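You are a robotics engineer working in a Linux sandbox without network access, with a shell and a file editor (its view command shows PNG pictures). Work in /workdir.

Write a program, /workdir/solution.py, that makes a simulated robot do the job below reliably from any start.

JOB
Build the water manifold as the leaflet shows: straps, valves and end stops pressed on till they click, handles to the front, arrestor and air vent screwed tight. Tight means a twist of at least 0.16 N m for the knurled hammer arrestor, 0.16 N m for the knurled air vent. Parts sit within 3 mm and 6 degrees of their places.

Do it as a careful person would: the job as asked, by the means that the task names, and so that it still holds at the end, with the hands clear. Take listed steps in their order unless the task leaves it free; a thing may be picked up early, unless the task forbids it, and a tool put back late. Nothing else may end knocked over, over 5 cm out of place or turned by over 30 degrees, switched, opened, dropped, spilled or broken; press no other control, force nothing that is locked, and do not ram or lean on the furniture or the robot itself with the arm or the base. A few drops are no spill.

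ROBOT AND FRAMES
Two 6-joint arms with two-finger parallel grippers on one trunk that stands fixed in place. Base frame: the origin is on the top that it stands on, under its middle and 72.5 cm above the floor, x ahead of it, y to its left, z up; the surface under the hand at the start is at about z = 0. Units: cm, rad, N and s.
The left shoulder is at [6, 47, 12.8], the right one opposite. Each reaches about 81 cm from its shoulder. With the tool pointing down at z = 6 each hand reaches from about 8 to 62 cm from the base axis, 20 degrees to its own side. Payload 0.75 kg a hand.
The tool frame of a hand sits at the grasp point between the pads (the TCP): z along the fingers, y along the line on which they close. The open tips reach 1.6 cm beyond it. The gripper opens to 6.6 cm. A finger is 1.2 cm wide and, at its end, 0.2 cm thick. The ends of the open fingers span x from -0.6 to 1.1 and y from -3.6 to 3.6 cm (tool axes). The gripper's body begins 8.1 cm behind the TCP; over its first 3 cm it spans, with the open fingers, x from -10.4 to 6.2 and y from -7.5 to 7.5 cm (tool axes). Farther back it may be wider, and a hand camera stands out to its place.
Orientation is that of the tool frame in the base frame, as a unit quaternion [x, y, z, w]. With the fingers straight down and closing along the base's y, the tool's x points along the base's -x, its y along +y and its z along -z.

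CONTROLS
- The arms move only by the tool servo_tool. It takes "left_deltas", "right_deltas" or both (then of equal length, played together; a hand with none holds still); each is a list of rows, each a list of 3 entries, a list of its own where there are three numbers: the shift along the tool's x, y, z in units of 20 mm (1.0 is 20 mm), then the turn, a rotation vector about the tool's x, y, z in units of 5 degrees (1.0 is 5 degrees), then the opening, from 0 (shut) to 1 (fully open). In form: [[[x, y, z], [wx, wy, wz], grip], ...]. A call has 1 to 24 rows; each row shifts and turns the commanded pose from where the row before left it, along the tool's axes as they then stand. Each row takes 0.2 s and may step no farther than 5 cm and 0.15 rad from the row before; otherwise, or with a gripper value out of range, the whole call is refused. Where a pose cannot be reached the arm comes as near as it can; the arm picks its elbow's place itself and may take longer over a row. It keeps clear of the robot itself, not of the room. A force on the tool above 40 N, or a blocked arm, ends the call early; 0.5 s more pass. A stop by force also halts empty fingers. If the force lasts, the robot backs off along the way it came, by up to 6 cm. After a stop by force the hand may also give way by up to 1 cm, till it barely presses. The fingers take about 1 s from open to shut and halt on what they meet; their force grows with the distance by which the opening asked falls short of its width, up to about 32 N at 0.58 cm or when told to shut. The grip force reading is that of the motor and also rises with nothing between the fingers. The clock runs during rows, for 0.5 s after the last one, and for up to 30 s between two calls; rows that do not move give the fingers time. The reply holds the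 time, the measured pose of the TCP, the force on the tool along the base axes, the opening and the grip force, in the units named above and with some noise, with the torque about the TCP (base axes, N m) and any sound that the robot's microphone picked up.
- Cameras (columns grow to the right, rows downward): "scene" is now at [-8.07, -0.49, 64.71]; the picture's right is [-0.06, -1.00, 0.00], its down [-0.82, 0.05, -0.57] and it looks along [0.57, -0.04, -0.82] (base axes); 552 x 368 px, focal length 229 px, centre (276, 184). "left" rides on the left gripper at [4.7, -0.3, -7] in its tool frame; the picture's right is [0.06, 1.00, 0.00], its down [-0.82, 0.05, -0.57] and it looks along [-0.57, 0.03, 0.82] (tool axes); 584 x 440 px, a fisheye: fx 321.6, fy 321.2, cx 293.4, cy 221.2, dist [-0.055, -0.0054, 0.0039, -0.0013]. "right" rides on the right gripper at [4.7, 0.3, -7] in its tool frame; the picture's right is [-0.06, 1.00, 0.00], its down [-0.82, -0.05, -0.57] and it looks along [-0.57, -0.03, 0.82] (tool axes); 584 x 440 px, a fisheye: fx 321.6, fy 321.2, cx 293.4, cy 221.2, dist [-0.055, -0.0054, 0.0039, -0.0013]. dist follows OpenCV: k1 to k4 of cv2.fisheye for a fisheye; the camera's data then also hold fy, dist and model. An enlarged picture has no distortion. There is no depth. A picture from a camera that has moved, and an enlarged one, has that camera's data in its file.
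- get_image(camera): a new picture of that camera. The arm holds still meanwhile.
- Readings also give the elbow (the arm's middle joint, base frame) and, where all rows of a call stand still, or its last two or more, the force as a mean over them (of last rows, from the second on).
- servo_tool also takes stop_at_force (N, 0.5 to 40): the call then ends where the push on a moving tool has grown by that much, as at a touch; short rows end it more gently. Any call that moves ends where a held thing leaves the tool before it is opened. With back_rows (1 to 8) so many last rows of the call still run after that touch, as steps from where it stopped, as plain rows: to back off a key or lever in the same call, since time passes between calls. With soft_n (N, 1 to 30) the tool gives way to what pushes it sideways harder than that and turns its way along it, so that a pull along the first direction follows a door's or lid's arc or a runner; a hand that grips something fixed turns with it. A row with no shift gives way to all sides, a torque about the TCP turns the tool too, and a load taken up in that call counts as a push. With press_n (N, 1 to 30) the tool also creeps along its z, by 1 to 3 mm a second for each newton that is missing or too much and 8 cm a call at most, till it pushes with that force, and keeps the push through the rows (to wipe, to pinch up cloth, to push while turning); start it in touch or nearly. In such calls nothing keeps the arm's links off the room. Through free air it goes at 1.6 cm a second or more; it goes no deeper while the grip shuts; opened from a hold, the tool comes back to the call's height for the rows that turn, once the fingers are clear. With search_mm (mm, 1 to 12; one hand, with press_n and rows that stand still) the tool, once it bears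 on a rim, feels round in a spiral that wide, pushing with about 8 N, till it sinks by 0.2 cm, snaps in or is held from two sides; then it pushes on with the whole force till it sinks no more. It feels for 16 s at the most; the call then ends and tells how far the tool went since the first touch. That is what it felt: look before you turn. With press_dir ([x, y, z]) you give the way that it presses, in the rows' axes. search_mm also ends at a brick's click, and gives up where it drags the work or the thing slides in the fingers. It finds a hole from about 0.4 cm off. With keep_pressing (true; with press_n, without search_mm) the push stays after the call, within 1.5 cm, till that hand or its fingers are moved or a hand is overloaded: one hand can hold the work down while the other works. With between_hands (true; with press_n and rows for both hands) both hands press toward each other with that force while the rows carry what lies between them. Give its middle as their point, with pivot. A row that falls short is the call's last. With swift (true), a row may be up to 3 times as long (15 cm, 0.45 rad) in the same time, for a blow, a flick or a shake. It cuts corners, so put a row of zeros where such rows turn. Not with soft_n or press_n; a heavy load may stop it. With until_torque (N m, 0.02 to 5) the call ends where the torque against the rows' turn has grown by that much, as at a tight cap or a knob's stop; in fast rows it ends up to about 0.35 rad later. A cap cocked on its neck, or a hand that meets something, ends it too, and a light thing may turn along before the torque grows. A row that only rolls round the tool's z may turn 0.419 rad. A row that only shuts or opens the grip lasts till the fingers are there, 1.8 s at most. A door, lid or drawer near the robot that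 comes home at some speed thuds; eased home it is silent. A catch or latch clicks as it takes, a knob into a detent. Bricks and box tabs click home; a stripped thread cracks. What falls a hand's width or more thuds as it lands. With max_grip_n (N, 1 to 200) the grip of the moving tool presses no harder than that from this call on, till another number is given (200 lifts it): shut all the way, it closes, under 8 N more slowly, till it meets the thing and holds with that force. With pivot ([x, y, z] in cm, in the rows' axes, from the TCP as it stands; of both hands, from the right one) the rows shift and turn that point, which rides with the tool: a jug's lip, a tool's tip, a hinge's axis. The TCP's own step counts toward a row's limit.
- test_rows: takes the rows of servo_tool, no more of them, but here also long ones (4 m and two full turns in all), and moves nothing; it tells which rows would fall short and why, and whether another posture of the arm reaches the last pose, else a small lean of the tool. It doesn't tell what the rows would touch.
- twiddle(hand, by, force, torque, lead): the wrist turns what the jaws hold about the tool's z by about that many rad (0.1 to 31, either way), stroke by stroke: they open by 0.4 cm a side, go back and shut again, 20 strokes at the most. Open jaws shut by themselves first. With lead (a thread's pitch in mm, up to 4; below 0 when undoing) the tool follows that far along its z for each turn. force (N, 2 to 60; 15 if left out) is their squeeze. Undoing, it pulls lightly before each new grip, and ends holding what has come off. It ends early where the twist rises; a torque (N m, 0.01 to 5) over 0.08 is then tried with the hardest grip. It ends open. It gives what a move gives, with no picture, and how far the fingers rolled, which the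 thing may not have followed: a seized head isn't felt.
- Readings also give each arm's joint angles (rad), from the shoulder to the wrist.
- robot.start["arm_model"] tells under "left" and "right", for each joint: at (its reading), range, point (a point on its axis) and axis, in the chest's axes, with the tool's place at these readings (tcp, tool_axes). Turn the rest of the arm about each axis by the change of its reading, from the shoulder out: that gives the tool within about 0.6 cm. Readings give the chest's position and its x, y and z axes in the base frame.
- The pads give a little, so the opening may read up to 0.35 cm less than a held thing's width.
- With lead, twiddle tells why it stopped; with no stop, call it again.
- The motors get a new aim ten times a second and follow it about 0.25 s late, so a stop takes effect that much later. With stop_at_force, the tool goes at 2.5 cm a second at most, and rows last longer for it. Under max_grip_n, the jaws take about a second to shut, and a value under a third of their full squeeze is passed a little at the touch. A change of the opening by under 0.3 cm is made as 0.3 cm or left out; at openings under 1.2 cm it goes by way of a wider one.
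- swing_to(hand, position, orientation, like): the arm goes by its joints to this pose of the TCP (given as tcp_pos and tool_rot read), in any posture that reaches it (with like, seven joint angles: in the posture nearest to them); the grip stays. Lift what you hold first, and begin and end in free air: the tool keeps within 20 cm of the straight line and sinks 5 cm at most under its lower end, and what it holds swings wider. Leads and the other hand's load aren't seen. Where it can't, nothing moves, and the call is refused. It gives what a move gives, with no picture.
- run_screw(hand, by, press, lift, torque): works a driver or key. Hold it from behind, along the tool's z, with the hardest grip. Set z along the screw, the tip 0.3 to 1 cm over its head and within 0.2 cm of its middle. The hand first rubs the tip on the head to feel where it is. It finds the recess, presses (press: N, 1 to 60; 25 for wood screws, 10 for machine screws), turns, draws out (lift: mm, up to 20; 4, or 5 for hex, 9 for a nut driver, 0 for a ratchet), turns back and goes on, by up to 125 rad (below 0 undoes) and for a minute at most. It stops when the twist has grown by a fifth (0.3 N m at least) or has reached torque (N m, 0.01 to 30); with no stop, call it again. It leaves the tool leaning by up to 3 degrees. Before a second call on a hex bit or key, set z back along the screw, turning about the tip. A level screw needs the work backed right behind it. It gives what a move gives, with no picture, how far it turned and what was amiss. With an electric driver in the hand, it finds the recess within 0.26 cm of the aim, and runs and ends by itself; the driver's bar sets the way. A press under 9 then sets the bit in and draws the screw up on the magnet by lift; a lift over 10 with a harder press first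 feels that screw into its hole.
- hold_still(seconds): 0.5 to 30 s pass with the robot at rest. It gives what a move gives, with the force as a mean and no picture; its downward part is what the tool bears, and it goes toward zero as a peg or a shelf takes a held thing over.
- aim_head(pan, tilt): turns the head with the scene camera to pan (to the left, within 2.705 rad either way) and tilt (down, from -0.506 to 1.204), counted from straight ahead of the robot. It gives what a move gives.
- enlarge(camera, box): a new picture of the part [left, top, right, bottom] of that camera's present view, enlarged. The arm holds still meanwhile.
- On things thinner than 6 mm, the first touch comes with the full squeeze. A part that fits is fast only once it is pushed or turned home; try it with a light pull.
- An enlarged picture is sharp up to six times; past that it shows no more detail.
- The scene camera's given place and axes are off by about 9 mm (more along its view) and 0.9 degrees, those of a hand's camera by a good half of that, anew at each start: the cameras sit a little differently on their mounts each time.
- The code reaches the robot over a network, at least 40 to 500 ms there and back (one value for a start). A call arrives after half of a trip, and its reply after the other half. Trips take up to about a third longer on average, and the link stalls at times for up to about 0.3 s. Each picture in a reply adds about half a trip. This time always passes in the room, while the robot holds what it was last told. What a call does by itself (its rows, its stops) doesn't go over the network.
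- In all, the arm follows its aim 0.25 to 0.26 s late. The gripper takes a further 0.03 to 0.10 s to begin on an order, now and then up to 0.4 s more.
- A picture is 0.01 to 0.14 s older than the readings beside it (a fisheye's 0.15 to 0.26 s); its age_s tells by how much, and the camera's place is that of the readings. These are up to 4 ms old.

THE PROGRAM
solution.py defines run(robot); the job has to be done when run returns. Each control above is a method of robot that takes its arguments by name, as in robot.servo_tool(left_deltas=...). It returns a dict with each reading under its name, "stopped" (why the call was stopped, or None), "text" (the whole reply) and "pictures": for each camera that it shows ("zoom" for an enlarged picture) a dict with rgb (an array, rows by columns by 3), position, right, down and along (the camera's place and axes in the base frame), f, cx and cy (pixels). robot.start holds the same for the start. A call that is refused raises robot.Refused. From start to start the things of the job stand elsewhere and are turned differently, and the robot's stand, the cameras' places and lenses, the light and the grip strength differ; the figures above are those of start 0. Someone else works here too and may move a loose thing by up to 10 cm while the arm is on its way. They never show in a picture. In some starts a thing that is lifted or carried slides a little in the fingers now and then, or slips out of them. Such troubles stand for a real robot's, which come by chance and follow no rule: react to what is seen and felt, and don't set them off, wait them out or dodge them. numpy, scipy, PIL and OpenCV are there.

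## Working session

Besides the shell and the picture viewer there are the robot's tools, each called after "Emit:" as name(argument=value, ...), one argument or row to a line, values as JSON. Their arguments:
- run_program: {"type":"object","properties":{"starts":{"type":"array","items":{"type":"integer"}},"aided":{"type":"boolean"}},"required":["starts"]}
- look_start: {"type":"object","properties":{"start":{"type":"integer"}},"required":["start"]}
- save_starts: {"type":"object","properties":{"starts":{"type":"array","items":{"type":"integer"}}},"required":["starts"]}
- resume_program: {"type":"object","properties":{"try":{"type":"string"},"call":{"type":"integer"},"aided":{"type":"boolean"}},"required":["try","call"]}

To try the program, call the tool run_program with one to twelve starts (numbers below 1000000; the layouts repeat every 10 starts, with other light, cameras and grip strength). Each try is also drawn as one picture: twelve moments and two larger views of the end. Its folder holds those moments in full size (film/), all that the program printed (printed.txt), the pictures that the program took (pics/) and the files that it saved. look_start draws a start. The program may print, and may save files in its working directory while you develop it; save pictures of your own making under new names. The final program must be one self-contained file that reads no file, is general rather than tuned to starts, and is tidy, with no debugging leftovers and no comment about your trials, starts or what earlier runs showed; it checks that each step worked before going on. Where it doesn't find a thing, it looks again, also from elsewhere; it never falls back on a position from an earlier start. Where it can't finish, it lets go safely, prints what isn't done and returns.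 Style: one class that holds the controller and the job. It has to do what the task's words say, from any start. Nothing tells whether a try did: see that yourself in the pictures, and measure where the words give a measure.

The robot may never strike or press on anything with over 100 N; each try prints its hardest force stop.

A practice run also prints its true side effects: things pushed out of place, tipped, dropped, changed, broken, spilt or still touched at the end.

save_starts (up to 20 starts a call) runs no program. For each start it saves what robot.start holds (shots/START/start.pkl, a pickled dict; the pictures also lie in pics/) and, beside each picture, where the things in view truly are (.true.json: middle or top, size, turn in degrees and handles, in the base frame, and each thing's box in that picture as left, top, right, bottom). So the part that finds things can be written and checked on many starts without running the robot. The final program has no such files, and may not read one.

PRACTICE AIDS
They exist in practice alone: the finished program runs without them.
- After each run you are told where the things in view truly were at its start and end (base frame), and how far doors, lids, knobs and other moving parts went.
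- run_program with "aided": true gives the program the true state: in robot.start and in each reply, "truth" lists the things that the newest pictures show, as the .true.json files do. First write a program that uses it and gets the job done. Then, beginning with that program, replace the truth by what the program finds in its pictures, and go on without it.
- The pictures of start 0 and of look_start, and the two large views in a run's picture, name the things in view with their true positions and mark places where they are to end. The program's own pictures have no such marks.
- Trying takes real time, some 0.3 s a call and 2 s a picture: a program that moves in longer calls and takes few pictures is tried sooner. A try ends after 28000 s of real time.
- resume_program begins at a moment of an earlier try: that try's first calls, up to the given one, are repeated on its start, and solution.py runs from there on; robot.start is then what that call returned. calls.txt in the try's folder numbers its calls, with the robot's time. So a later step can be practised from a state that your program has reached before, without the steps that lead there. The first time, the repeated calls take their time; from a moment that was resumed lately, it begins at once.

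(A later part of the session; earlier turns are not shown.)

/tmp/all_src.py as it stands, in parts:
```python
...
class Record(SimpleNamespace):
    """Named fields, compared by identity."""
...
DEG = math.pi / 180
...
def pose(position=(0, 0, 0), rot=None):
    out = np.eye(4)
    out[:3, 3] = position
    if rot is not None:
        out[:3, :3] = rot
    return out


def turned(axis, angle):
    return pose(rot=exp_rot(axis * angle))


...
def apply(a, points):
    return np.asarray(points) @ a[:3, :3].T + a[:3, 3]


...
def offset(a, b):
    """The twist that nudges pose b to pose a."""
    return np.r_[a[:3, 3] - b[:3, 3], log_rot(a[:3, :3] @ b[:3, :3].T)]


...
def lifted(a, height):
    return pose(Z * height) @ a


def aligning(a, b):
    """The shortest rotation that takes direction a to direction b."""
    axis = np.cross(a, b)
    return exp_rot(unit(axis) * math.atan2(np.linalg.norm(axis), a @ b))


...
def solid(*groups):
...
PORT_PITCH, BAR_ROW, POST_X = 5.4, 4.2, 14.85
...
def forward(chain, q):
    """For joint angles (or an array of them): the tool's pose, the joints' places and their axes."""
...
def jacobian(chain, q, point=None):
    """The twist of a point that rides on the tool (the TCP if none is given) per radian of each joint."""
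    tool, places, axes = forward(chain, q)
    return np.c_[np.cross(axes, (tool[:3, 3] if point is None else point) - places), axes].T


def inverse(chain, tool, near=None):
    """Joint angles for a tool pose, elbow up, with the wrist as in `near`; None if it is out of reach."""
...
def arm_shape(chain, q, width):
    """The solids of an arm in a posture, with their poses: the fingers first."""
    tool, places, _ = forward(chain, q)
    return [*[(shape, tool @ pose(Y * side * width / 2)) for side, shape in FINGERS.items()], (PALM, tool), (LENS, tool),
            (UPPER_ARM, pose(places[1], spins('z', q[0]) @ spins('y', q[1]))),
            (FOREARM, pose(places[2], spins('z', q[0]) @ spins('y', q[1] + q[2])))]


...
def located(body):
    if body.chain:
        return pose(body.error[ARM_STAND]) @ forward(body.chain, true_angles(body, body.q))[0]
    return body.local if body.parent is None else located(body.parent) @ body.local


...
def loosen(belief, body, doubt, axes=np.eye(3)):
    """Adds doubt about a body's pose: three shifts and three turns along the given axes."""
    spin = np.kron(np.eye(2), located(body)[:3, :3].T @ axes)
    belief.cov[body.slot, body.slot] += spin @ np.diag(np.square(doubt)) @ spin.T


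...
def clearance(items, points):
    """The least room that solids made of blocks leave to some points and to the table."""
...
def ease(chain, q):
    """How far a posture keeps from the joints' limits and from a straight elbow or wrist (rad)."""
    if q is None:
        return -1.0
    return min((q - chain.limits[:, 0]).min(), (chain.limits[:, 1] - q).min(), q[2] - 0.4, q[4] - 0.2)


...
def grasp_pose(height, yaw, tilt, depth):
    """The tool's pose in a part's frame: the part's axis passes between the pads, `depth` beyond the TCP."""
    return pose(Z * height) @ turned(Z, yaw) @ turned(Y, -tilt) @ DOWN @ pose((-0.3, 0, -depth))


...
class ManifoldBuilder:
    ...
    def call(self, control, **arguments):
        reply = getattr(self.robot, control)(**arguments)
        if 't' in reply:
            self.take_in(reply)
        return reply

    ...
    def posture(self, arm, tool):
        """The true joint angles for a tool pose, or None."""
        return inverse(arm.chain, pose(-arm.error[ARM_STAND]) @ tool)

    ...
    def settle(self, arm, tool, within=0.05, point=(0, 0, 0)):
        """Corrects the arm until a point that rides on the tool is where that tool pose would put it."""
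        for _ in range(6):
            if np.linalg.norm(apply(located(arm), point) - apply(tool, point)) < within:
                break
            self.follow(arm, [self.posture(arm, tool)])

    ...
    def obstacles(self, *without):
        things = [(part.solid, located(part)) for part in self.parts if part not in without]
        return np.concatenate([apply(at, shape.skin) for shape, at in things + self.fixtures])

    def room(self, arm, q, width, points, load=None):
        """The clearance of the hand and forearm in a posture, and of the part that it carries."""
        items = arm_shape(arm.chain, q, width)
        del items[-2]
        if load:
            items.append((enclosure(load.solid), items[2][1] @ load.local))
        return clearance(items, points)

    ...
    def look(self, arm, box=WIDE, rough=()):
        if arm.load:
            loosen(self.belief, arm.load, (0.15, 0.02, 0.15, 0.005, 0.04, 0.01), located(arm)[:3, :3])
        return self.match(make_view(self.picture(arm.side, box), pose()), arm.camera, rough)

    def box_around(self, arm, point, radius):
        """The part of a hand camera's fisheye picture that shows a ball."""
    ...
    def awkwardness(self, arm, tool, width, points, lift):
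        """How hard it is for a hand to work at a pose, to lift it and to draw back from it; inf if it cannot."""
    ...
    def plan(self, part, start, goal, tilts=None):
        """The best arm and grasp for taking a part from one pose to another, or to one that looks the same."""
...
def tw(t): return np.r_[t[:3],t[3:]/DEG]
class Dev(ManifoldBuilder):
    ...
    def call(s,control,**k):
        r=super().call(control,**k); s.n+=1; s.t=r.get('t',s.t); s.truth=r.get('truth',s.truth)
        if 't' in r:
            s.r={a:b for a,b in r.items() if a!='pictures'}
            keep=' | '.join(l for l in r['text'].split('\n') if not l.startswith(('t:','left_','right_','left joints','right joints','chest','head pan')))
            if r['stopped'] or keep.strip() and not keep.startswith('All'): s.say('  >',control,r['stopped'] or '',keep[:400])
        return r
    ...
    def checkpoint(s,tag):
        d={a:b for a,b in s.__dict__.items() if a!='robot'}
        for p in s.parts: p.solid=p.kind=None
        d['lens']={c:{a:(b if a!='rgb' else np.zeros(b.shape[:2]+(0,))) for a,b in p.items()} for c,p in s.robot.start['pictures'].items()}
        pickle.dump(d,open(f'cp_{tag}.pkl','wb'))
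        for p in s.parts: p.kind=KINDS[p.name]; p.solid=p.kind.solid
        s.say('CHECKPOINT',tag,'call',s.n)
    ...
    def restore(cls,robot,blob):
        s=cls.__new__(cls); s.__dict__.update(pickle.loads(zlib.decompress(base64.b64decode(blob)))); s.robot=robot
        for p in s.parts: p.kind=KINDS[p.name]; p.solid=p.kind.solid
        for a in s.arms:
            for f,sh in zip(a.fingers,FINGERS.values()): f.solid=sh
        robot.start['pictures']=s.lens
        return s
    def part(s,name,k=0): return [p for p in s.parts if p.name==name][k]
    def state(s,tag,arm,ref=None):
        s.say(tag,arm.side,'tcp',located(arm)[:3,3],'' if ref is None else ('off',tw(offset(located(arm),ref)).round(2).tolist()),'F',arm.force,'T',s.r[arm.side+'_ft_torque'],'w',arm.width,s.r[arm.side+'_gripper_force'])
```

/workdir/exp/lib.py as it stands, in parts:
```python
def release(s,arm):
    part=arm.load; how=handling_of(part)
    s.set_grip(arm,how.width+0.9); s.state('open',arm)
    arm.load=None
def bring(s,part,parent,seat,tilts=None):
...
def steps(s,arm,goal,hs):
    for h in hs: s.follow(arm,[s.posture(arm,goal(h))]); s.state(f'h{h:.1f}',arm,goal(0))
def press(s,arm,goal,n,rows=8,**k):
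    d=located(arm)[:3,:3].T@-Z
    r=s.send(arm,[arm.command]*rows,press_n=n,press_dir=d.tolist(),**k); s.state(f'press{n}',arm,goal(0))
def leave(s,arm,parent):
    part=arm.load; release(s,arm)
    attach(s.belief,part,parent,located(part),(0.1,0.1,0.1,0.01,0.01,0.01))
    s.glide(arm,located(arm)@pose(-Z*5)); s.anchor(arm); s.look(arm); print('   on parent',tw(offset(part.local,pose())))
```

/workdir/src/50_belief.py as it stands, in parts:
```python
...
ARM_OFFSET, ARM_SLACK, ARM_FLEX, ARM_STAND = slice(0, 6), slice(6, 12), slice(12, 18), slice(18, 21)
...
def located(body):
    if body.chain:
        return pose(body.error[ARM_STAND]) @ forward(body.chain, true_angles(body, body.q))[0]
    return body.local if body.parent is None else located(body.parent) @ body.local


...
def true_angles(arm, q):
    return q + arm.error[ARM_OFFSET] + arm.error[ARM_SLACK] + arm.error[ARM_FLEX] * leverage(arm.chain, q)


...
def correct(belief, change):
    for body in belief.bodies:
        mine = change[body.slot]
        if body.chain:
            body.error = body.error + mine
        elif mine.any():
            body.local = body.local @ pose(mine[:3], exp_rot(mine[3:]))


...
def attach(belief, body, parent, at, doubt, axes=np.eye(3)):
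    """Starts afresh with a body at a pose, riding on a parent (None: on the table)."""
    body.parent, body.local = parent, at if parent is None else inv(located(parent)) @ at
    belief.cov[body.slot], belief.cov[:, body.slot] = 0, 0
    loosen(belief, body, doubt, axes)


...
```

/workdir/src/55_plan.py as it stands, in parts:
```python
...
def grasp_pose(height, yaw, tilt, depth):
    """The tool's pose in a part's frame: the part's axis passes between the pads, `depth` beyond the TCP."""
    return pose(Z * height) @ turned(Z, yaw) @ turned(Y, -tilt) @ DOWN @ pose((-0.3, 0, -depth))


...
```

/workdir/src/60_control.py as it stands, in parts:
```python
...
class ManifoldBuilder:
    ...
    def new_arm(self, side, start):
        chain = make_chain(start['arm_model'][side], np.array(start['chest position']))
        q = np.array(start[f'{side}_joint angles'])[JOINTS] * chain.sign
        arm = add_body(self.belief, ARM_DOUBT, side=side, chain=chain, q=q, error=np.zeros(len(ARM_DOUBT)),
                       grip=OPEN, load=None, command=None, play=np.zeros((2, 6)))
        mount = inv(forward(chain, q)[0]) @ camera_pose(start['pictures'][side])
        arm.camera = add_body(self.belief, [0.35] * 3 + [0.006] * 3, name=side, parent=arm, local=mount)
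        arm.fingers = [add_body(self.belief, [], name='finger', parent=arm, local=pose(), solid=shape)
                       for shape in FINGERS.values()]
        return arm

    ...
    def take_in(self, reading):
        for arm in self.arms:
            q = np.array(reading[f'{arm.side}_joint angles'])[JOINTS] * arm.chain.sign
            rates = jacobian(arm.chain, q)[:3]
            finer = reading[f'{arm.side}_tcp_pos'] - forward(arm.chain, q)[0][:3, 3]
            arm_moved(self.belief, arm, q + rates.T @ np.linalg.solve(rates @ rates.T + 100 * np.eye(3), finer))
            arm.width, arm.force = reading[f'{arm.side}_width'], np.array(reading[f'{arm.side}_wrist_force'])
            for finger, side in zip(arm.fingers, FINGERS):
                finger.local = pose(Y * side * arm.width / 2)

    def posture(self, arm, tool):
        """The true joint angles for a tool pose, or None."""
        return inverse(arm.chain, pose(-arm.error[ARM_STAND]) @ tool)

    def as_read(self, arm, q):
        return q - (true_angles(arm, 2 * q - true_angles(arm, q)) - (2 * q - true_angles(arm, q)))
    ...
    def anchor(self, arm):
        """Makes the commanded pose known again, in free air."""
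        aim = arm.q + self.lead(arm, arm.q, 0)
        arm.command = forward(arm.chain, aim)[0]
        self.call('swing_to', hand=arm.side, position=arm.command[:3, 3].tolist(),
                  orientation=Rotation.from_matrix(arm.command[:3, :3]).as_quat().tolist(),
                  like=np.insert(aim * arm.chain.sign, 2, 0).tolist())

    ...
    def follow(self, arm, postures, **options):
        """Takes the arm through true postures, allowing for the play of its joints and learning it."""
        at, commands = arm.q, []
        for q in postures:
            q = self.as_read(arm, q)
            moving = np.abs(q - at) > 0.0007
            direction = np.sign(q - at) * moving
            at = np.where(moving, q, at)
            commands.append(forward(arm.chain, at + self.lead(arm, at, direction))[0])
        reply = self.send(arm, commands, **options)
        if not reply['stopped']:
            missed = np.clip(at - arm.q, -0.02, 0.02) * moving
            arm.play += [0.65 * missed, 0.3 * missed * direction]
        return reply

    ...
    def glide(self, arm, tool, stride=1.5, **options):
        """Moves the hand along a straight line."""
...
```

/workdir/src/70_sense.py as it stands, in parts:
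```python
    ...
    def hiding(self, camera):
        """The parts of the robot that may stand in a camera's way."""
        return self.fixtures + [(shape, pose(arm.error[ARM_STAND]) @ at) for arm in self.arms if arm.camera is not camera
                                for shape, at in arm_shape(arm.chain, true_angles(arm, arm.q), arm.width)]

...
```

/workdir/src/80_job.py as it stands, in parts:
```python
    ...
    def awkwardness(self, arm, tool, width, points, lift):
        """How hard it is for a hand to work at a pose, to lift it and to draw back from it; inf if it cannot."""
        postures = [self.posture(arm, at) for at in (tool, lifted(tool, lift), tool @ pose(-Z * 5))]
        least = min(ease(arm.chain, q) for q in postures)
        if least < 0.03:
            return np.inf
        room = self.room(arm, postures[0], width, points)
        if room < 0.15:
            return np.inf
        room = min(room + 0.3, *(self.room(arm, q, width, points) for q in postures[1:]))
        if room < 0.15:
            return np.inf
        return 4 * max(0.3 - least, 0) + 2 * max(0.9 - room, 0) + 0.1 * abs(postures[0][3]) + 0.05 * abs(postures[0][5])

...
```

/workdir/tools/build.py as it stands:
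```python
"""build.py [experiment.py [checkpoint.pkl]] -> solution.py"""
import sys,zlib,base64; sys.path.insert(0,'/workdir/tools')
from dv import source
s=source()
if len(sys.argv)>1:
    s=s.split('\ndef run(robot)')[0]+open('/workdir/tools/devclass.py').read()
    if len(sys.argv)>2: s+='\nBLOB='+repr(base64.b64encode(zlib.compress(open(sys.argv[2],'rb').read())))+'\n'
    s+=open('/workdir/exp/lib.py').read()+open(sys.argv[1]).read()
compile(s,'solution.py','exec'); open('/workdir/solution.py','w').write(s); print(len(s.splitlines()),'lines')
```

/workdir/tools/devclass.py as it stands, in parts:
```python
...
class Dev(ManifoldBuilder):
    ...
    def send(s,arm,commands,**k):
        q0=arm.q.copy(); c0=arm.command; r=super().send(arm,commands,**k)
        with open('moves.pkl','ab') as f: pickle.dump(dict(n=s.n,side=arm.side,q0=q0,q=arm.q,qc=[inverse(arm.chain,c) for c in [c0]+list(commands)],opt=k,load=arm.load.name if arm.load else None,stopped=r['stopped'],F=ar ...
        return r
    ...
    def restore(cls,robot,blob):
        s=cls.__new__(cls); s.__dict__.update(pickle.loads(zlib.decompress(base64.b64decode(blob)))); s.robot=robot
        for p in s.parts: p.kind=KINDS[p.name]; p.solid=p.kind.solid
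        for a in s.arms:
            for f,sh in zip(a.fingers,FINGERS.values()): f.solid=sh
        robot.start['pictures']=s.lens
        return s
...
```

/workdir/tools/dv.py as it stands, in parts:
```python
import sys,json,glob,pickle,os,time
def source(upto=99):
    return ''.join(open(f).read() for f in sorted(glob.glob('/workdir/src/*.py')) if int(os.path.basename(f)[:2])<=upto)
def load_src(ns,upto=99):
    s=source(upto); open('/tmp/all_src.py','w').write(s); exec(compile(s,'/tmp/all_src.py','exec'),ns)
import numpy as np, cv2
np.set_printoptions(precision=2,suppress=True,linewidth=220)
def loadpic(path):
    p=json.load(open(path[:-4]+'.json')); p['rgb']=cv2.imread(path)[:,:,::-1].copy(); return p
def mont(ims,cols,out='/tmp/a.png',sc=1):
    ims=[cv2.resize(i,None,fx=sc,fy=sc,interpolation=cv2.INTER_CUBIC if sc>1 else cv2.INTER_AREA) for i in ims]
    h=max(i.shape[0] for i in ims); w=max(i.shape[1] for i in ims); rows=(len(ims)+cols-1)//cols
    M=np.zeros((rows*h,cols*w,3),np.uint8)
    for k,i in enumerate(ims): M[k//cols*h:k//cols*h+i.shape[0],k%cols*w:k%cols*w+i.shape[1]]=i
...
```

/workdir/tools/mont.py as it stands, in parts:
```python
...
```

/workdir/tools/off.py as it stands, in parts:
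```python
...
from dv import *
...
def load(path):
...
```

```bash
cd /workdir && cat > exp/e5.py <<'E'
def run(robot):
    s=Dev.restore(robot,BLOB); s.chatty=True
    board=s.part('board')
    for k,sg in ((0,-1),(1,1)):
        arm,goal,_=bring(s,s.part('strap',k),board,pose((sg*POST_X,0,5.5))@turned(Z,math.pi/2))
        s.look(arm,s.box_around(arm,located(arm.load)[:3,3],4)); s.state('zoom',arm,goal(0))
        s.checkpoint(f'strap{k}')
        steps(s,arm,goal,(1.4,1.1,0.8))
        press(s,arm,goal,8); press(s,arm,goal,25)
        s.look(arm); s.state('looked',arm,goal(0))
        leave(s,arm,board)
    s.checkpoint('straps')
E
python3 tools/build.py exp/e5.py runs/015_start0/cp_bars.pkl
```

```text
1344 lines
```

Emit:
resume_program(
  try="015_start0",
  call=88,
  aided=true,
)

```text
start 0: the program crashed; ended at 166 s after 31 calls; force stops 0; side effects: none; picture: runs/016_start0/film.png
truly, at the start (base frame, cm): blue manifold bar middle [51.1, -7.0, 2.4], turned -90.0 degrees; blue pex pipe middle [43.0, 32.7, 4.9], turned -90.0 degrees; blue pex pipe middle [48.0, 32.7, 4.9], turned -90.0 degrees; blue pex pipe middle [53.0, 32.8, 4.9], turned -90.0 degrees; blue pex pipe middle [43.0, 27.7, 4.9], turned -90.0 degrees; red manifold bar middle [44.5, 1.5, 2.4], turned -87.0 degrees; red pex pipe middle [48.0, 27.7, 4.9], turned -90.0 degrees; red pex pipe middle [53.0, 27.8, 4.9], turned -90.0 degrees; blue shut-off valve middle [19.9, 21.1, 3.1], turned -82.0 degrees; blue shut-off valve middle [25.6, 27.8, 3.1], turned -75.0 degrees; blue shut-off valve middle [16.6, 26.7, 3.1], turned -68.0 degrees; blue shut-off valve middle [32.9, 25.1, 3.1], turned -98.0 degrees; knurled hammer arrestor middle [41.7, -25.2, 5.4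], turned -74.0 degrees; red shut-off valve middle [17.1, -17.0, 3.1], turned -81.0 degrees; red shut-off valve middle [23.1, -31.4, 3.1], turned -83.0 degrees; brass end stop middle [23.3, -24.1, 1.5], turned -93.0 degrees
truly, at the end (base frame, cm): blue manifold bar middle [36.2, 0.1, 5.4], turned -90.0 degrees; blue pex pipe middle [43.0, 32.7, 4.9], turned -90.0 degrees; blue pex pipe middle [53.0, 32.8, 4.9], turned -90.0 degrees; blue pex pipe middle [43.0, 27.7, 4.9], turned -90.0 degrees; red manifold bar middle [27.8, -0.1, 5.4], turned -90.0 degrees; red pex pipe middle [48.0, 27.7, 4.9], turned -90.0 degrees; red pex pipe middle [53.0, 27.8, 4.9], turned -90.0 degrees; blue shut-off valve middle [19.9, 21.1, 3.1], turned -82.0 degrees; blue shut-off valve middle [25.6, 27.8, 3.1], turned -75.0 degrees; blue shut-off valve middle [16.6, 26.7, 3.1], turned -68.0 degrees; blue shut-off valve middle [32.9, 25.1, 3.1], turned -98.0 degrees; knurled hammer arrestor middle [41.7, -25.2, 5.4], turned -74.0 degrees; red shut-off valve middle [17.1, -17.0, 3.1], turned -81.0 degrees; red shut-off valve middle [23.1, -31.4, 3.1], turned -83.0 degrees; brass end stop middle [23.3, -24.1, 1.5], turned -93.0 degrees; brass end stop middle [32.1, -25.7, 1.5], turned -99.0 degrees
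10 strap:153/0.85
[102 148s] low left tcp [32.22 14.14  9.2 ] ('off', [-0.03, -0.12, -0.01, -0.04, 0.38, 0.3]) F [0.1 0.3 0.7] T [0.03, 0.04, -0.06] w 2.29 32.1
[108 154s] settled left tcp [32.3  14.18  8.97] ('off', [0.05, -0.08, 1.65, -0.28, -0.14, 0.02]) F [ 1.8 -2.1  0.4] T [0.04, 0.01, -0.02] w 2.29 31.8
[109 154s]   look left f 644 strap:204/0.80
[109 154s] zoom left tcp [32.27 14.16  9.  ] ('off', [0.04, -0.1, 1.72, -0.36, -0.22, -0.04]) F [ 1.8 -2.1  0.4] T [0.04, 0.01, -0.02] w 2.29 31.8
[109 154s] CHECKPOINT strap0 call 109
[110 155s] h1.4 left tcp [32.22 14.22  8.62] ('off', [-0.01, -0.04, 1.34, 0.05, 0.11, -0.03]) F [0.3 0.4 1.2] T [-0.02, -0.01, 0.01] w 2.29 31.9
[111 156s] h1.1 left tcp [32.19 14.23  8.47] ('off', [-0.04, -0.03, 1.19, 0.14, 0.19, -0.05]) F [0.2 0.  1.9] T [0.07, 0.02, 0.0] w 2.29 32.0
[112 157s] h0.8 left tcp [32.14 14.29  8.08] ('off', [-0.09, 0.03, 0.8, 0.11, 0.17, -0.05]) F [ 0.3 -0.5  0.8] T [0.03, -0.02, 0.0] w 2.29 31.9
[113 159s] press8 left tcp [32.23 14.24  7.47] ('off', [0.0, -0.02, 0.18, -0.41, -0.38, -0.09]) F [0.7 0.7 9.2] T [0.0, 0.02, -0.02] w 2.29 32.2
[114 161s]   > servo_tool  heard: snap
[114 161s] press25 left tcp [32.22 14.25  7.36] ('off', [-0.01, -0.0, 0.08, -0.81, -0.69, -0.09]) F [-4.4  5.9 25.9] T [0.31, 0.37, 0.0] w 2.29 32.2
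[115 161s]   look left f 310 strap:115/0.84
[115 161s] looked left tcp [32.21 14.23  7.3 ] ('off', [-0.03, -0.03, 0.01, -0.7, -0.05, -0.05]) F [-4.4  5.9 25.9] T [0.31, 0.37, 0.0] w 2.29 32.2
[116 163s] open left tcp [32.17 14.38  5.78]  F [ 0.5 -0.7  1.1] T [0.03, -0.01, -0.02] w 3.3 0.0
[119 166s]   look left f 310 board:172/0.59 strap:94/0.54
   on parent [-14.98  -0.22   4.02  -0.33  -0.15 -89.97]
Traceback (most recent call last):
  File "solution.py", line 1337, in run
    arm,goal,_=bring(s,s.part('strap',k),board,pose((sg*POST_X,0,5.5))@turned(Z,math.pi/2))
               ~~~~~^^^^^^^^^^^^^^^^^^^^^^^^^^^^^^^^^^^^^^^^^^^^^^^^^^^^^^^^^^^^^^^^^^^^^^^
  File "solution.py", line 1314, in bring
    P=s.plan(part,located(part),located(parent)@seat,tilts); s.say(part.name,P.cost,P.info); arm=P.arm; how=handling_of(part)
                                                                                    ^^^^^^
AttributeError: 'Record' object has no attribute 'info'
```

```bash
cd /workdir && cat > /tmp/t1.py <<'E'
import sys; sys.path.insert(0,'/workdir/tools')
from off import *
s=load('runs/016_start0/cp_strap0.pkl')
p=s.part('strap',1); print(located(p)); board=s.part('board')
at=located(p)
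pts=np.r_[s.obstacles(p),apply(at,p.solid.skin)]
arm=s.right
for k in (0,1):
  for t in (0,10,20,-10):
      for d in (0.3,1):
        T=at@grasp_pose(1.5,k*math.pi,t*DEG,d); q=s.posture(arm,T)
        print(arm.side,k,t,d,q,round(ease(arm.chain,q),2),q is not None and round(s.room(arm,q,3.8,pts),2))
E
python3 /tmp/t1.py;  cd runs/016_start0; ls ov*; python3 ../../tools/mont.py /tmp/a.png 3 0.9 ov_009[1-9]*.jpg ov_010[2-9]_left.jpg ov_0115_left.jpg
```

```text
[[ -0.97  -0.26   0.    34.22]
 [  0.26  -0.97  -0.   -39.04]
 [  0.    -0.     1.    -0.  ]
 [  0.     0.     0.     1.  ]]
right 0 0 0.3 [ 0.29  0.06  2.27  0.    0.81 -2.59] 0.46 0.21
right 0 0 1 [ 0.29  0.04  2.26  0.    0.84 -2.59] 0.46 0.28
right 0 10 0.3 [ 0.23  0.15  2.16  0.1   0.99 -2.71] 0.35 0.13
right 0 10 1 [ 0.23  0.13  2.14  0.1   1.02 -2.71] 0.35 0.27
right 0 20 0.3 [ 0.18  0.25  2.04  0.16  1.17 -2.78] 0.27 0.09
right 0 20 1 [ 0.18  0.24  2.03  0.16  1.2  -2.78] 0.28 0.29
right 0 -10 0.3 [ 0.36 -0.01  2.38 -0.17  0.64 -2.39] 0.44 0.16
right 0 -10 1 [ 0.36 -0.03  2.37 -0.16  0.67 -2.4 ] 0.47 0.27
right 1 0 0.3 [0.28 0.07 2.25 0.   0.82 0.54] 0.62 0.21
right 1 0 1 [0.28 0.06 2.24 0.   0.84 0.54] 0.64 0.28
right 1 10 0.3 [ 0.34 -0.    2.36 -0.17  0.65  0.73] 0.45 0.13
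right 1 10 1 [ 0.35 -0.02  2.35 -0.16  0.67  0.73] 0.47 0.27
right 1 20 0.3 [ 0.42 -0.05  2.46 -0.47  0.5   1.08] 0.3 0.09
right 1 20 1 [ 0.43 -0.08  2.46 -0.45  0.53  1.06] 0.33 0.27
right 1 -10 0.3 [0.22 0.16 2.14 0.1  1.   0.43] 0.8 0.16
right 1 -10 1 [0.22 0.15 2.13 0.09 1.02 0.43] 0.82 0.27
ov_0091_left.jpg
ov_0093_left.jpg
ov_0098_left.jpg
ov_0100_left.jpg
ov_0102_left.jpg
ov_0109_left.jpg
ov_0115_left.jpg
ov_0119_left.jpg
```

View /tmp/a.png

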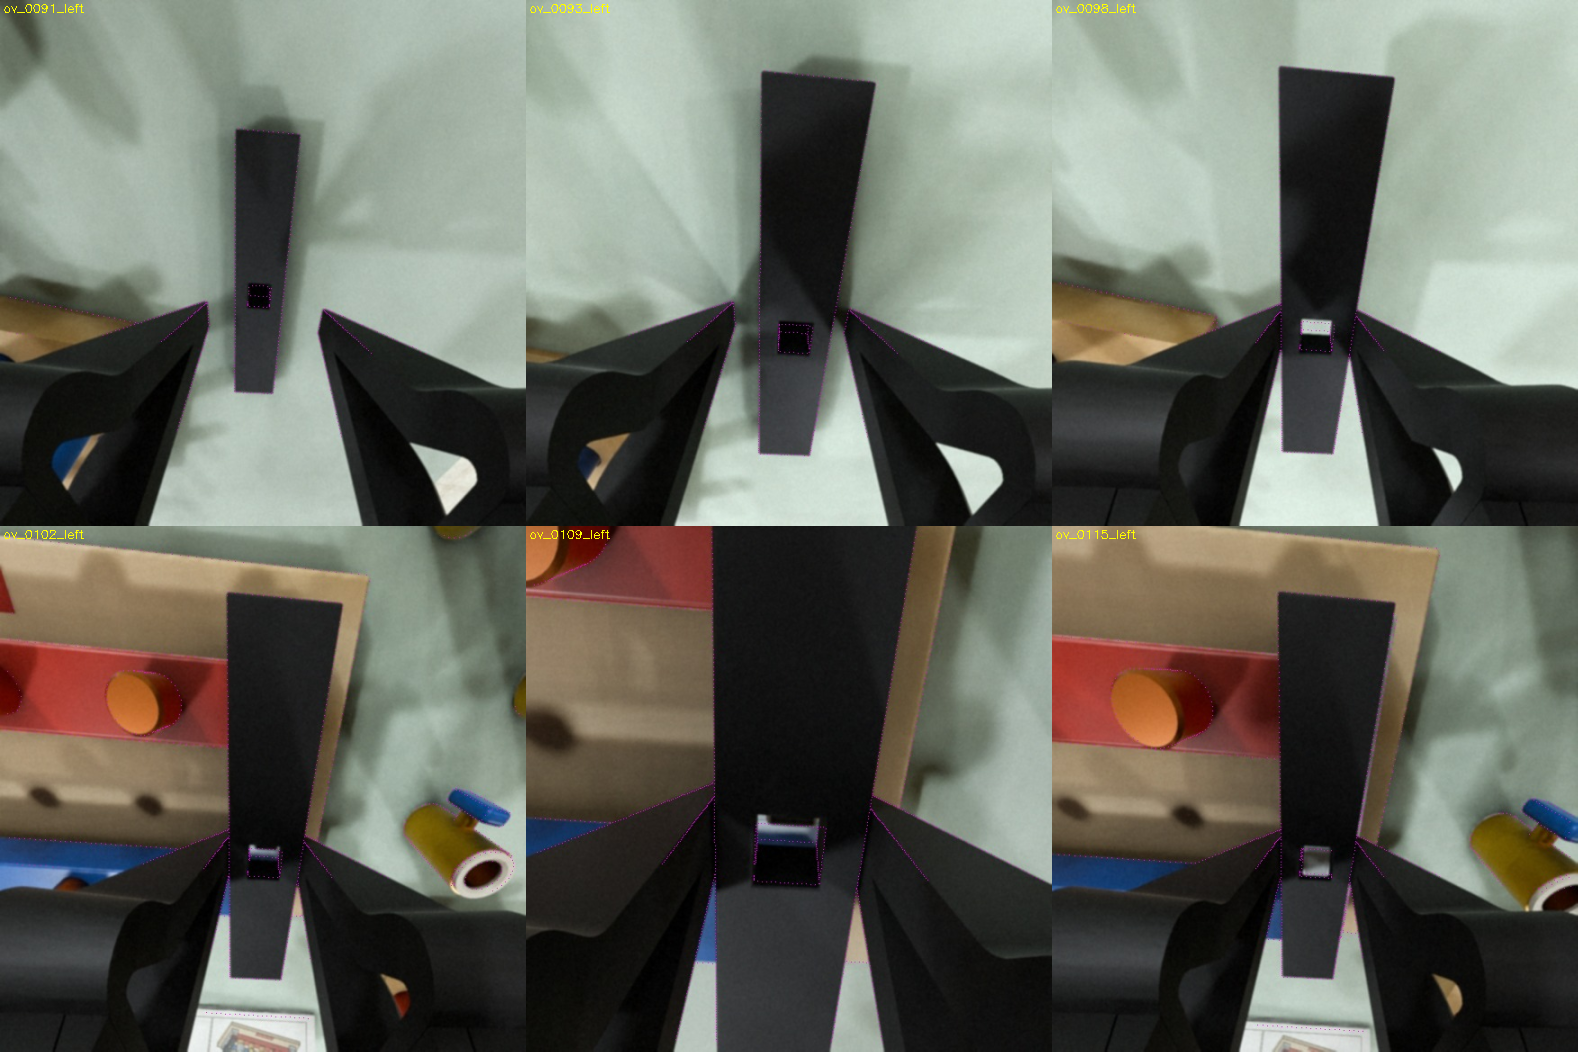

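```bash
cd /workdir && cat > /tmp/t1.py <<'E'
import sys; sys.path.insert(0,'/workdir/tools')
from off import *
s=load('runs/016_start0/cp_strap0.pkl')
p=s.part('strap',1); board=s.part('board')
goal=located(board)@pose((POST_X,0,5.5))@turned(Z,math.pi/2)
arm=s.right
for at in (located(p),goal):
  pts=np.r_[s.obstacles(p),apply(at,p.solid.skin)]
  T=at@grasp_pose(1.5,math.pi,0,1)
  for U in (T,lifted(T,3.5),T@pose(-Z*5)):
    q=s.posture(arm,U); print([round(clearance([it],pts),2) for it in arm_shape(arm.chain,q,3.8)])
  print(s.awkwardness(arm,T,3.8,pts,3.5))
E
python3 /tmp/t1.py; python3 -c "
import sys; sys.path.insert(0,'/workdir/tools')
from off import *
s=load('runs/016_start0/cp_strap0.pkl')
print([(p.name,located(p)[:2,3]) for p in s.parts if p.name in('vent','strap','red valve')])"
```

```text
[np.float64(0.91), np.float64(0.28), np.float64(2.0), np.float64(2.0), np.float64(0.05), np.float64(2.0)]
[np.float64(2.0), np.float64(2.0), np.float64(2.0), np.float64(2.0), np.float64(0.1), np.float64(2.0)]
[np.float64(2.0), np.float64(2.0), np.float64(2.0), np.float64(2.0), np.float64(0.05), np.float64(2.0)]
0.6745076107903295
[np.float64(0.37), np.float64(0.94), np.float64(2.0), np.float64(2.0), np.float64(-0.32), np.float64(2.0)]
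[np.float64(2.0), np.float64(2.0), np.float64(2.0), np.float64(2.0), np.float64(-0.32), np.float64(2.0)]
[np.float64(2.0), np.float64(2.0), np.float64(2.0), np.float64(2.0), np.float64(-0.31), np.float64(2.0)]
0.5747102613381085
[('strap', array([31.99, 14.16])), ('strap', array([ 34.22, -39.04])), ('red valve', array([ 23.31, -31.9 ])), ('red valve', array([ 17.41, -17.39])), ('vent', array([ 40.48, -32.71]))]
```

```bash
cd /workdir && head -12 runs/016_start0/printed.txt; cat > /tmp/t1.py <<'E'
import sys; sys.path.insert(0,'/workdir/tools')
from off import *
s=load('runs/016_start0/cp_strap0.pkl')
p=s.part('strap',1); board=s.part('board')
goal=located(board)@pose((POST_X,0,5.5))@turned(Z,math.pi/2)
print(s.plan(p,located(p),goal))
for p in s.parts:
    if p.parent is not None: print(p.name,p.local[:3,3],end=';')
E
python3 /tmp/t1.py
```

```text
[88 128s] strap 1.2048093083280307 ('left', 0, 1.5, 0.3, 1, 1)
[91 136s]   look left f 310 rack:15/0.55
[93 138s]   look left f 310 
[98 143s]   look left f 310 strap:154/0.82
[98 143s] lifted left tcp [37.98 39.09  5.65]  F [ 0.  -0.2 -3. ] T [0.0, -0.03, 0.05] w 2.29 31.5
   in hand [-0.02  0.01 -0.05  0.18 -0.02  0.03]
[100 147s]   look left f 310 strap:134/0.83
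[100 147s] hover left tcp [32.41 14.37 11.54] ('off', [0.14, 0.1, -0.1, -0.05, -0.24, 0.14]) F [0.5 0.  1.2] T [-0.01, 0.02, 0.0] w 2.29 31.9
   in hand [-0.03  0.   -0.03  0.2  -0.25  0.01]
[102 148s]   look left f 310 strap:153/0.85
[102 148s] low left tcp [32.22 14.14  9.2 ] ('off', [-0.03, -0.12, -0.01, -0.04, 0.38, 0.3]) F [0.1 0.3 0.7] T [0.03, 0.04, -0.06] w 2.29 32.1
[108 154s] settled left tcp [32.3  14.18  8.97] ('off', [0.05, -0.08, 1.65, -0.28, -0.14, 0.02]) F [ 1.8 -2.1  0.4] T [0.04, 0.01, -0.02] w 2.29 31.8
Record(cost=inf)
blue bar [-0.06  4.23  2.91];red bar [ 0.04 -4.19  2.88];red pipe [-2.5 -5.   0.4];blue pipe [ 2.5 -5.   0.4];red pipe [-2.5  0.   0.4];blue pipe [ 2.51 -0.    0.4 ];blue pipe [-2.5  5.   0.4];blue pipe [2.51 5.   0.4 ];strap [0.29 0.01 1.71];
```

```bash
cd /workdir && cat > /tmp/t1.py <<'E'
import sys; sys.path.insert(0,'/workdir/tools')
from off import *
s=load('runs/016_start0/cp_strap0.pkl')
p=s.part('strap',1); board=s.part('board')
goal=located(board)@pose((POST_X,0,5.5))@turned(Z,math.pi/2)
arm=s.right
for at,w in ((located(p),3.78),(goal,3.18)):
  pts=np.r_[s.obstacles(p),apply(at,p.solid.skin)]
  for k in (0,1):
    T=at@grasp_pose(1.5,k*math.pi,0,1); q=s.posture(arm,T)
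    print([round(float(clearance([it],pts)),2) for it in arm_shape(arm.chain,q,w)],s.awkwardness(arm,T,w,pts,3.5), tw(offset(forward(arm.chain,q)[0],T)))
print(arm.error)
E
python3 /tmp/t1.py
```

```text
[0.27, 0.91, 2.0, 2.0, 0.09, 2.0] 0.7968602008980081 [ 0.41  0.31  0.01 -0.    0.   -0.  ]
[0.91, 0.27, 2.0, 2.0, 0.05, 2.0] 0.694417738363314 [ 0.41  0.31  0.01 -0.    0.   -0.  ]
[0.69, 0.13, 2.0, 2.0, -0.37, 2.0] inf [ 0.41  0.31  0.01 -0.   -0.   -0.  ]
[0.13, 0.69, 2.0, 2.0, -0.32, 2.0] inf [ 0.41  0.31  0.01 -0.   -0.   -0.  ]
[-0.01 -0.01  0.    0.01  0.01 -0.06  0.    0.    0.   -0.   -0.   -0.    0.    0.    0.    0.    0.    0.   -0.41 -0.31 -0.01]
```

```bash
cd /workdir && python3 - <<'E'
import re
p='src/50_belief.py'; s=open(p).read()
s=s.replace("""        return pose(body.error[ARM_STAND]) @ forward(body.chain, true_angles(body, body.q))[0]""","""        return forward(body.chain, true_angles(body, body.q))[0]""")
s=s.replace("""            body.error = body.error + mine
""","""            body.error = body.error + mine
            body.chain.shoulder = body.chain.shoulder + mine[ARM_STAND]
""")
open(p,'w').write(s)
p='src/60_control.py'; s=open(p).read()
s=s.replace("side=side, chain=chain, q=q,","side=side, nominal=chain, chain=Record(**vars(chain)), q=q,")
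s=s.replace("""* arm.chain.sign
            rates = jacobian(arm.chain, q)[:3]
            finer = reading[f'{arm.side}_tcp_pos'] - forward(arm.chain, q)[0][:3, 3]""","""* arm.nominal.sign
            rates = jacobian(arm.nominal, q)[:3]
            finer = reading[f'{arm.side}_tcp_pos'] - forward(arm.nominal, q)[0][:3, 3]""")
s=s.replace("""    def posture(self, arm, tool):
        \"\"\"The true joint angles for a tool pose, or None.\"\"\"
        return inverse(arm.chain, pose(-arm.error[ARM_STAND]) @ tool)

""","")
s=s.replace("arm.command = forward(arm.chain,","arm.command = forward(arm.nominal,").replace("commands.append(forward(arm.chain,","commands.append(forward(arm.nominal,")
s=s.replace("self.posture(arm,","inverse(arm.chain,")
open(p,'w').write(s)
for p in ('src/80_job.py','exp/lib.py'):
    s=open(p).read(); s=s.replace("self.posture(arm,","inverse(arm.chain,").replace("s.posture(arm,","inverse(arm.chain,"); open(p,'w').write(s)
p='src/70_sense.py'; s=open(p).read()
s=s.replace("""[(shape, pose(arm.error[ARM_STAND]) @ at) for arm in self.arms if arm.camera is not camera
                                for shape, at in arm_shape(""","""[item for arm in self.arms if arm.camera is not camera
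                                for item in arm_shape(""")
open(p,'w').write(s)
p='tools/devclass.py'; s=open(p).read()
s=s.replace("inverse(arm.chain,c)","inverse(arm.nominal,c)")
s=s.replace("        for a in s.arms:\n            for f,sh","        for a in s.arms:\n            if not hasattr(a,'nominal'): a.nominal=Record(**vars(a.chain)); a.chain.shoulder=a.chain.shoulder+a.error[ARM_STAND]\n            for f,sh")
open(p,'w').write(s)
p='exp/lib.py'; s=open(p).read()
s=s.replace("""    part=arm.load; release(s,arm)
    attach(s.belief,part,parent,located(part),(0.1,0.1,0.1,0.01,0.01,0.01))
    s.glide(arm,located(arm)@pose(-Z*5)); s.anchor(arm); s.look""","""    part=arm.load; s.anchor(arm); s.state('unloaded',arm)
    attach(s.belief,part,parent,located(part),(0.1,0.1,0.1,0.01,0.01,0.01)); release(s,arm)
    s.glide(arm,located(arm)@pose(-Z*5)); s.look""")
open(p,'w').write(s)
E
cat > exp/e5.py <<'E'
def run(robot):
    s=Dev.restore(robot,BLOB); s.chatty=False
    board=s.part('board')
    for k,sg in ((0,-1),(1,1)):
        arm,goal,_=bring(s,s.part('strap',k),board,pose((sg*POST_X,0,5.5))@turned(Z,math.pi/2))
        steps(s,arm,goal,(1.4,1.0))
        press(s,arm,goal,25,12)
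        leave(s,arm,board)
    s.checkpoint('straps')
    arm,goal,_=bring(s,s.part('vent'),s.part('red bar'),pose((2*PORT_PITCH,0,2.55)),(0,))
    s.look(arm,s.box_around(arm,located(arm.load)[:3,3],3)); s.state('zoom',arm,goal(0))
    s.checkpoint('vent')
    steps(s,arm,goal,(1.5,1.2,0.9))
    press(s,arm,goal,5)
    s.look(arm,s.box_around(arm,located(arm.load)[:3,3],3)); s.state('zoom',arm,goal(0))
    s.checkpoint('venton')
E
python3 tools/build.py exp/e5.py runs/015_start0/cp_bars.pkl
```

```text
1346 lines
```

Emit:
resume_program(
  try="015_start0",
  call=88,
  aided=true,
)

```text
start 0: the program ran to its end; ended at 221 s after 75 calls; force stops 0; side effects: manifold hot top is still touched; picture: runs/017_start0/film.png
truly, at the start (base frame, cm): blue manifold bar middle [51.1, -7.0, 2.4], turned -90.0 degrees; blue pex pipe middle [43.0, 32.7, 4.9], turned -90.0 degrees; blue pex pipe middle [48.0, 32.7, 4.9], turned -90.0 degrees; blue pex pipe middle [53.0, 32.8, 4.9], turned -90.0 degrees; blue pex pipe middle [43.0, 27.7, 4.9], turned -90.0 degrees; red manifold bar middle [44.5, 1.5, 2.4], turned -87.0 degrees; red pex pipe middle [48.0, 27.7, 4.9], turned -90.0 degrees; red pex pipe middle [53.0, 27.8, 4.9], turned -90.0 degrees; blue shut-off valve middle [19.9, 21.1, 3.1], turned -82.0 degrees; blue shut-off valve middle [25.6, 27.8, 3.1], turned -75.0 degrees; blue shut-off valve middle [16.6, 26.7, 3.1], turned -68.0 degrees; blue shut-off valve middle [32.9, 25.1, 3.1], turned -98.0 degrees; knurled hammer arrestor middle [41.7, -25.2, 5.4], turned -74.0 degrees; red shut-off valve middle [17.1, -17.0, 3.1], turned -81.0 degrees; red shut-off valve middle [23.1, -31.4, 3.1], turned -83.0 degrees; brass end stop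 middle [23.3, -24.1, 1.5], turned -93.0 degrees
truly, at the end (base frame, cm): blue manifold bar middle [36.2, 0.1, 5.4], turned -90.0 degrees; blue pex pipe middle [43.0, 32.7, 4.9], turned -90.0 degrees; blue pex pipe middle [48.0, 32.7, 4.9], turned -90.0 degrees; blue pex pipe middle [53.0, 32.8, 4.9], turned -90.0 degrees; blue pex pipe middle [43.0, 27.7, 4.9], turned -90.0 degrees; red manifold bar middle [27.9, 0.1, 5.4], turned -90.0 degrees; red pex pipe middle [48.0, 27.7, 4.9], turned -90.0 degrees; red pex pipe middle [53.0, 27.8, 4.9], turned -90.0 degrees; blue shut-off valve middle [19.9, 21.1, 3.1], turned -82.0 degrees; blue shut-off valve middle [25.6, 27.8, 3.1], turned -75.0 degrees; blue shut-off valve middle [16.6, 26.7, 3.1], turned -68.0 degrees; blue shut-off valve middle [32.9, 25.1, 3.1], turned -98.0 degrees; knurled hammer arrestor middle [41.7, -25.2, 5.4], turned -74.0 degrees; red shut-off valve middle [17.1, -17.0, 3.1], turned -81.0 degrees; red shut-off valve middle [23.1, -31.4, 3.1], turned -83.0 degrees; brass end stop middle [23.3, -24.1, 1.5], turned -93.0 degrees
 w 2.29 31.6
[131 185s] h1.4 right tcp [ 31.72 -15.42   9.39] ('off', [-0.03, -0.03, 1.34, -0.03, -0.11, 0.22]) F [ 0.3 -0.7  0.9] T [-0.03, -0.01, 0.01] w 2.29 31.8
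[132 186s] h1.0 right tcp [ 31.8  -15.4    9.03] ('off', [0.05, -0.02, 0.98, -0.09, 0.17, 0.01]) F [ 0.6 -0.6  0.9] T [-0.02, -0.03, 0.02] w 2.29 31.8
[133 189s]   > servo_tool  heard: snap
[133 189s] press25 right tcp [ 31.84 -15.38   8.  ] ('off', [0.09, 0.01, -0.06, 0.44, -0.44, -0.53]) F [-6.8 -6.6 24. ] T [-0.3, 0.22, -0.02] w 2.29 32.1
[134 189s] unloaded right tcp [ 31.84 -15.37   8.01]  F [ 0.2  0.4 -2.1] T [0.08, -0.1, -0.01] w 2.29 32.0
[135 191s] open right tcp [ 31.85 -15.43   8.02]  F [ 0.9 -0.7 -0.1] T [0.06, -0.02, 0.02] w 3.28 0.0
   on parent [ 14.8   -0.01   5.45   0.2    0.67 -90.29]
[137 193s] CHECKPOINT straps call 137
[137 193s] vent 1.10026147651861 ('right', 0, 4.2, 0.3, 3, 7)
[147 204s] lifted right tcp [ 40.69 -32.53   8.18]  F [ 0.7 -0.4 -3.7] T [0.03, -0.02, -0.02] w 3.46 31.9
   in hand [ 0.    0.01  0.01 -0.26  0.06  0.62]
[149 209s] hover right tcp [ 27.52 -11.16  14.52] ('off', [-0.11, -0.1, 0.1, -0.07, 0.16, -0.21]) F [0.  0.6 0.6] T [0.01, 0.04, 0.05] w 3.46 31.4
   in hand [-0.    0.01  0.01 -0.18 -0.03  0.62]
[151 211s] low right tcp [ 27.58 -11.13  12.02] ('off', [-0.05, -0.06, -0.01, 0.03, -0.12, 0.18]) F [-0.4  1.3 -0.3] T [-0.01, -0.02, -0.04] w 3.46 31.7
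[157 216s] settled right tcp [ 27.68 -11.17  11.69] ('off', [0.05, -0.1, 1.66, -0.35, -0.12, -0.11]) F [2.4 4.8 0.3] T [-0.01, 0.0, 0.03] w 3.46 32.0
[158 216s] zoom right tcp [ 27.68 -11.16  11.66] ('off', [0.09, -0.09, 1.58, -0.51, 0.39, -0.1]) F [2.4 4.8 0.3] T [-0.01, 0.0, 0.03] w 3.46 32.0
[158 216s] CHECKPOINT vent call 158
[159 218s] h1.5 right tcp [ 27.71 -11.1   11.61] ('off', [0.12, -0.02, 1.53, -0.14, 0.04, -0.01]) F [ 1.7  3.  -1.5] T [-0.04, 0.02, 0.01] w 3.46 32.0
[160 218s] h1.2 right tcp [ 27.57 -11.07  11.15] ('off', [-0.01, 0.01, 1.07, 0.09, -0.22, 0.28]) F [ 1.9  3.2 -0.5] T [-0.04, 0.03, 0.05] w 3.46 32.1
[161 219s] h0.9 right tcp [ 27.58 -11.07  11.13] ('off', [-0.0, 0.0, 1.05, 0.08, -0.22, 0.15]) F [-1.2 -1.1 -0.1] T [-0.04, 0.02, 0.02] w 3.46 32.0
[162 221s] press5 right tcp [ 27.66 -11.04  10.74] ('off', [0.07, 0.03, 0.66, 0.32, -0.08, -0.21]) F [-1.2 -2.2  1.4] T [0.14, -0.06, 0.06] w 3.46 31.9
[163 221s] zoom right tcp [ 27.62 -11.03  10.71] ('off', [0.03, 0.04, 0.63, 0.23, 0.25, -0.17]) F [-1.2 -2.2  1.4] T [0.14, -0.06, 0.06] w 3.46 31.9
[163 221s] CHECKPOINT venton call 163
```

```bash
cd /workdir/runs/017_start0; ls ov* | tail -8; python3 ../../tools/mont.py /tmp/a.png 3 0.9 $(ls ov* | tail -7 | grep -v 0149)
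```

```text
ov_0137_right.jpg
ov_0139_right.jpg
ov_0141_right.jpg
ov_0147_right.jpg
ov_0149_right.jpg
ov_0151_right.jpg
ov_0158_right.jpg
ov_0163_right.jpg
```

View /tmp/a.png

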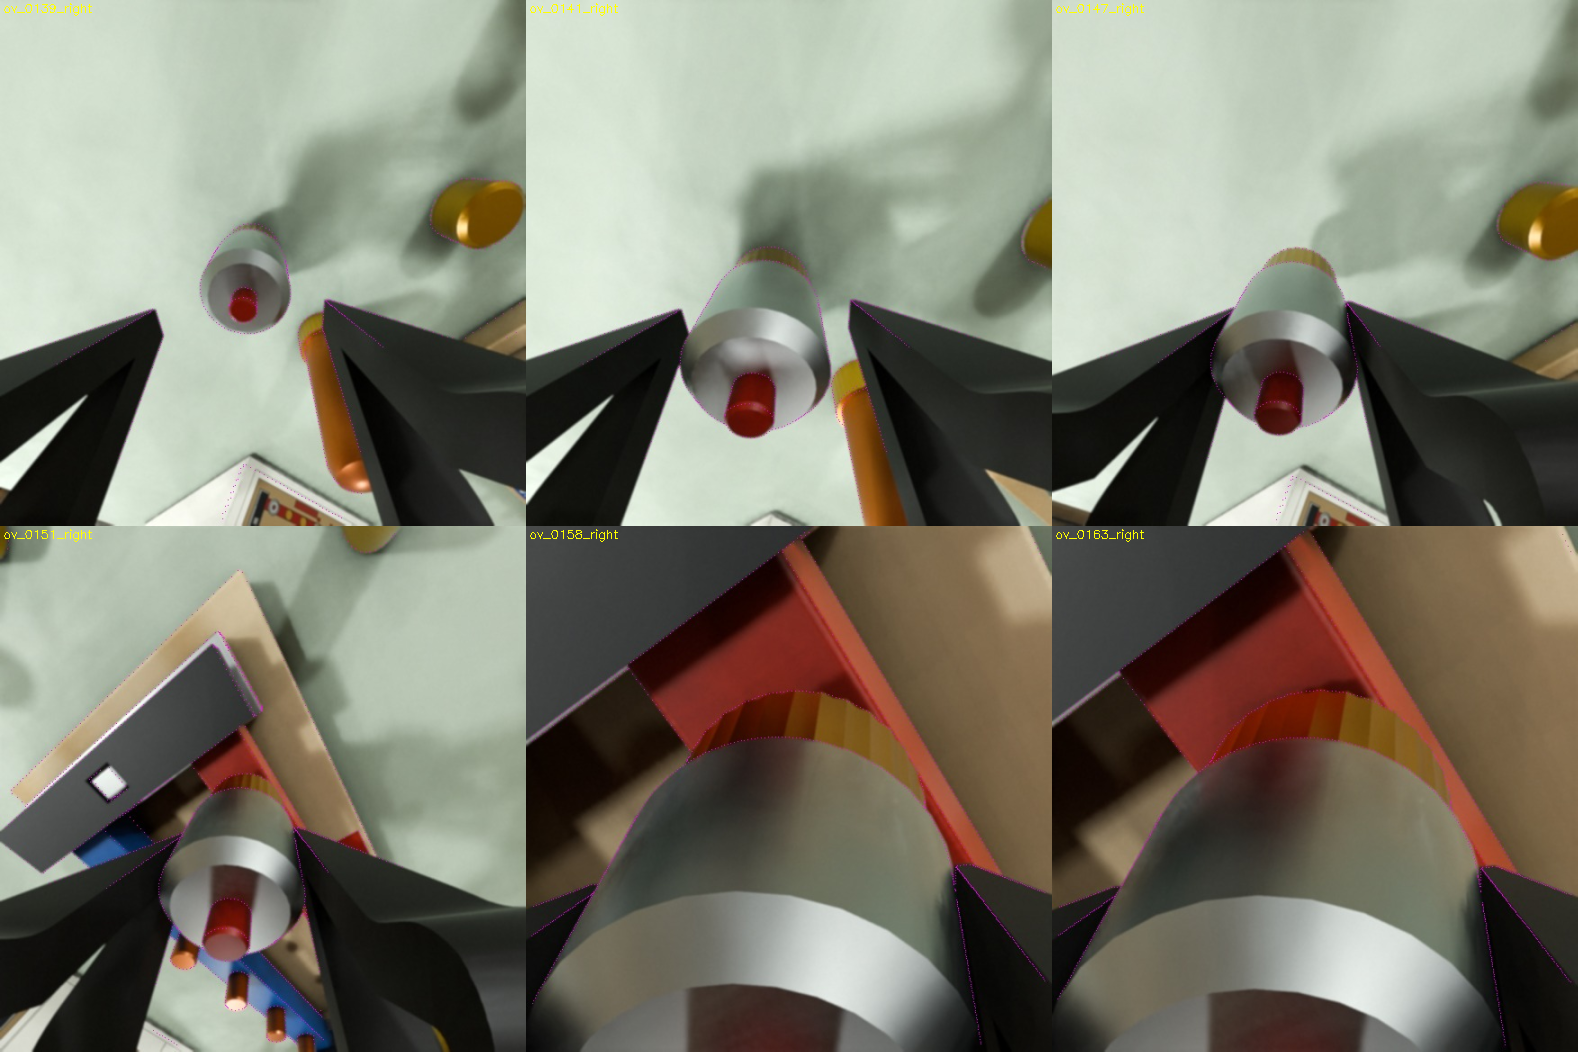

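```bash
cd /workdir && python3 - <<'E'
p='src/55_plan.py'; s=open(p).read()
s=s.replace("pose((-0.3, 0, -depth))","pose((-0.3 * depth, 0, -depth))")
open(p,'w').write(s)
E
cat > exp/e6.py <<'E'
def run(robot):
    s=Dev.restore(robot,BLOB); s.chatty=False
    arm=s.right; part=arm.load; bar=s.part('red bar'); seat=pose((2*PORT_PITCH,0,2.55))
    s.anchor(arm); attach(s.belief,part,bar,located(part),(0.1,0.1,0.1,0.01,0.01,0.01)); release(s,arm)
    T=located(arm); T=pose(located(part)[:3,3]+Z*4.2,aligning(T[:3,2],-Z)@T[:3,:3])
    s.settle(arm,T); s.state('centred',arm,T); s.look(arm); print(tw(offset(part.local,seat)))
    for k in range(4):
        r=s.call('twiddle',hand='right',by=8,force=20,torque=0.25,lead=1.8); s.state('tw',arm,T)
        loosen(s.belief,part,(0.03,0.03,0.3,0.01,0.01,0)); s.look(arm); print(tw(offset(part.local,seat)))
    print(r['text'][-600:])
E
python3 tools/build.py exp/e6.py runs/017_start0/cp_venton.pkl
```

```text
1340 lines
```

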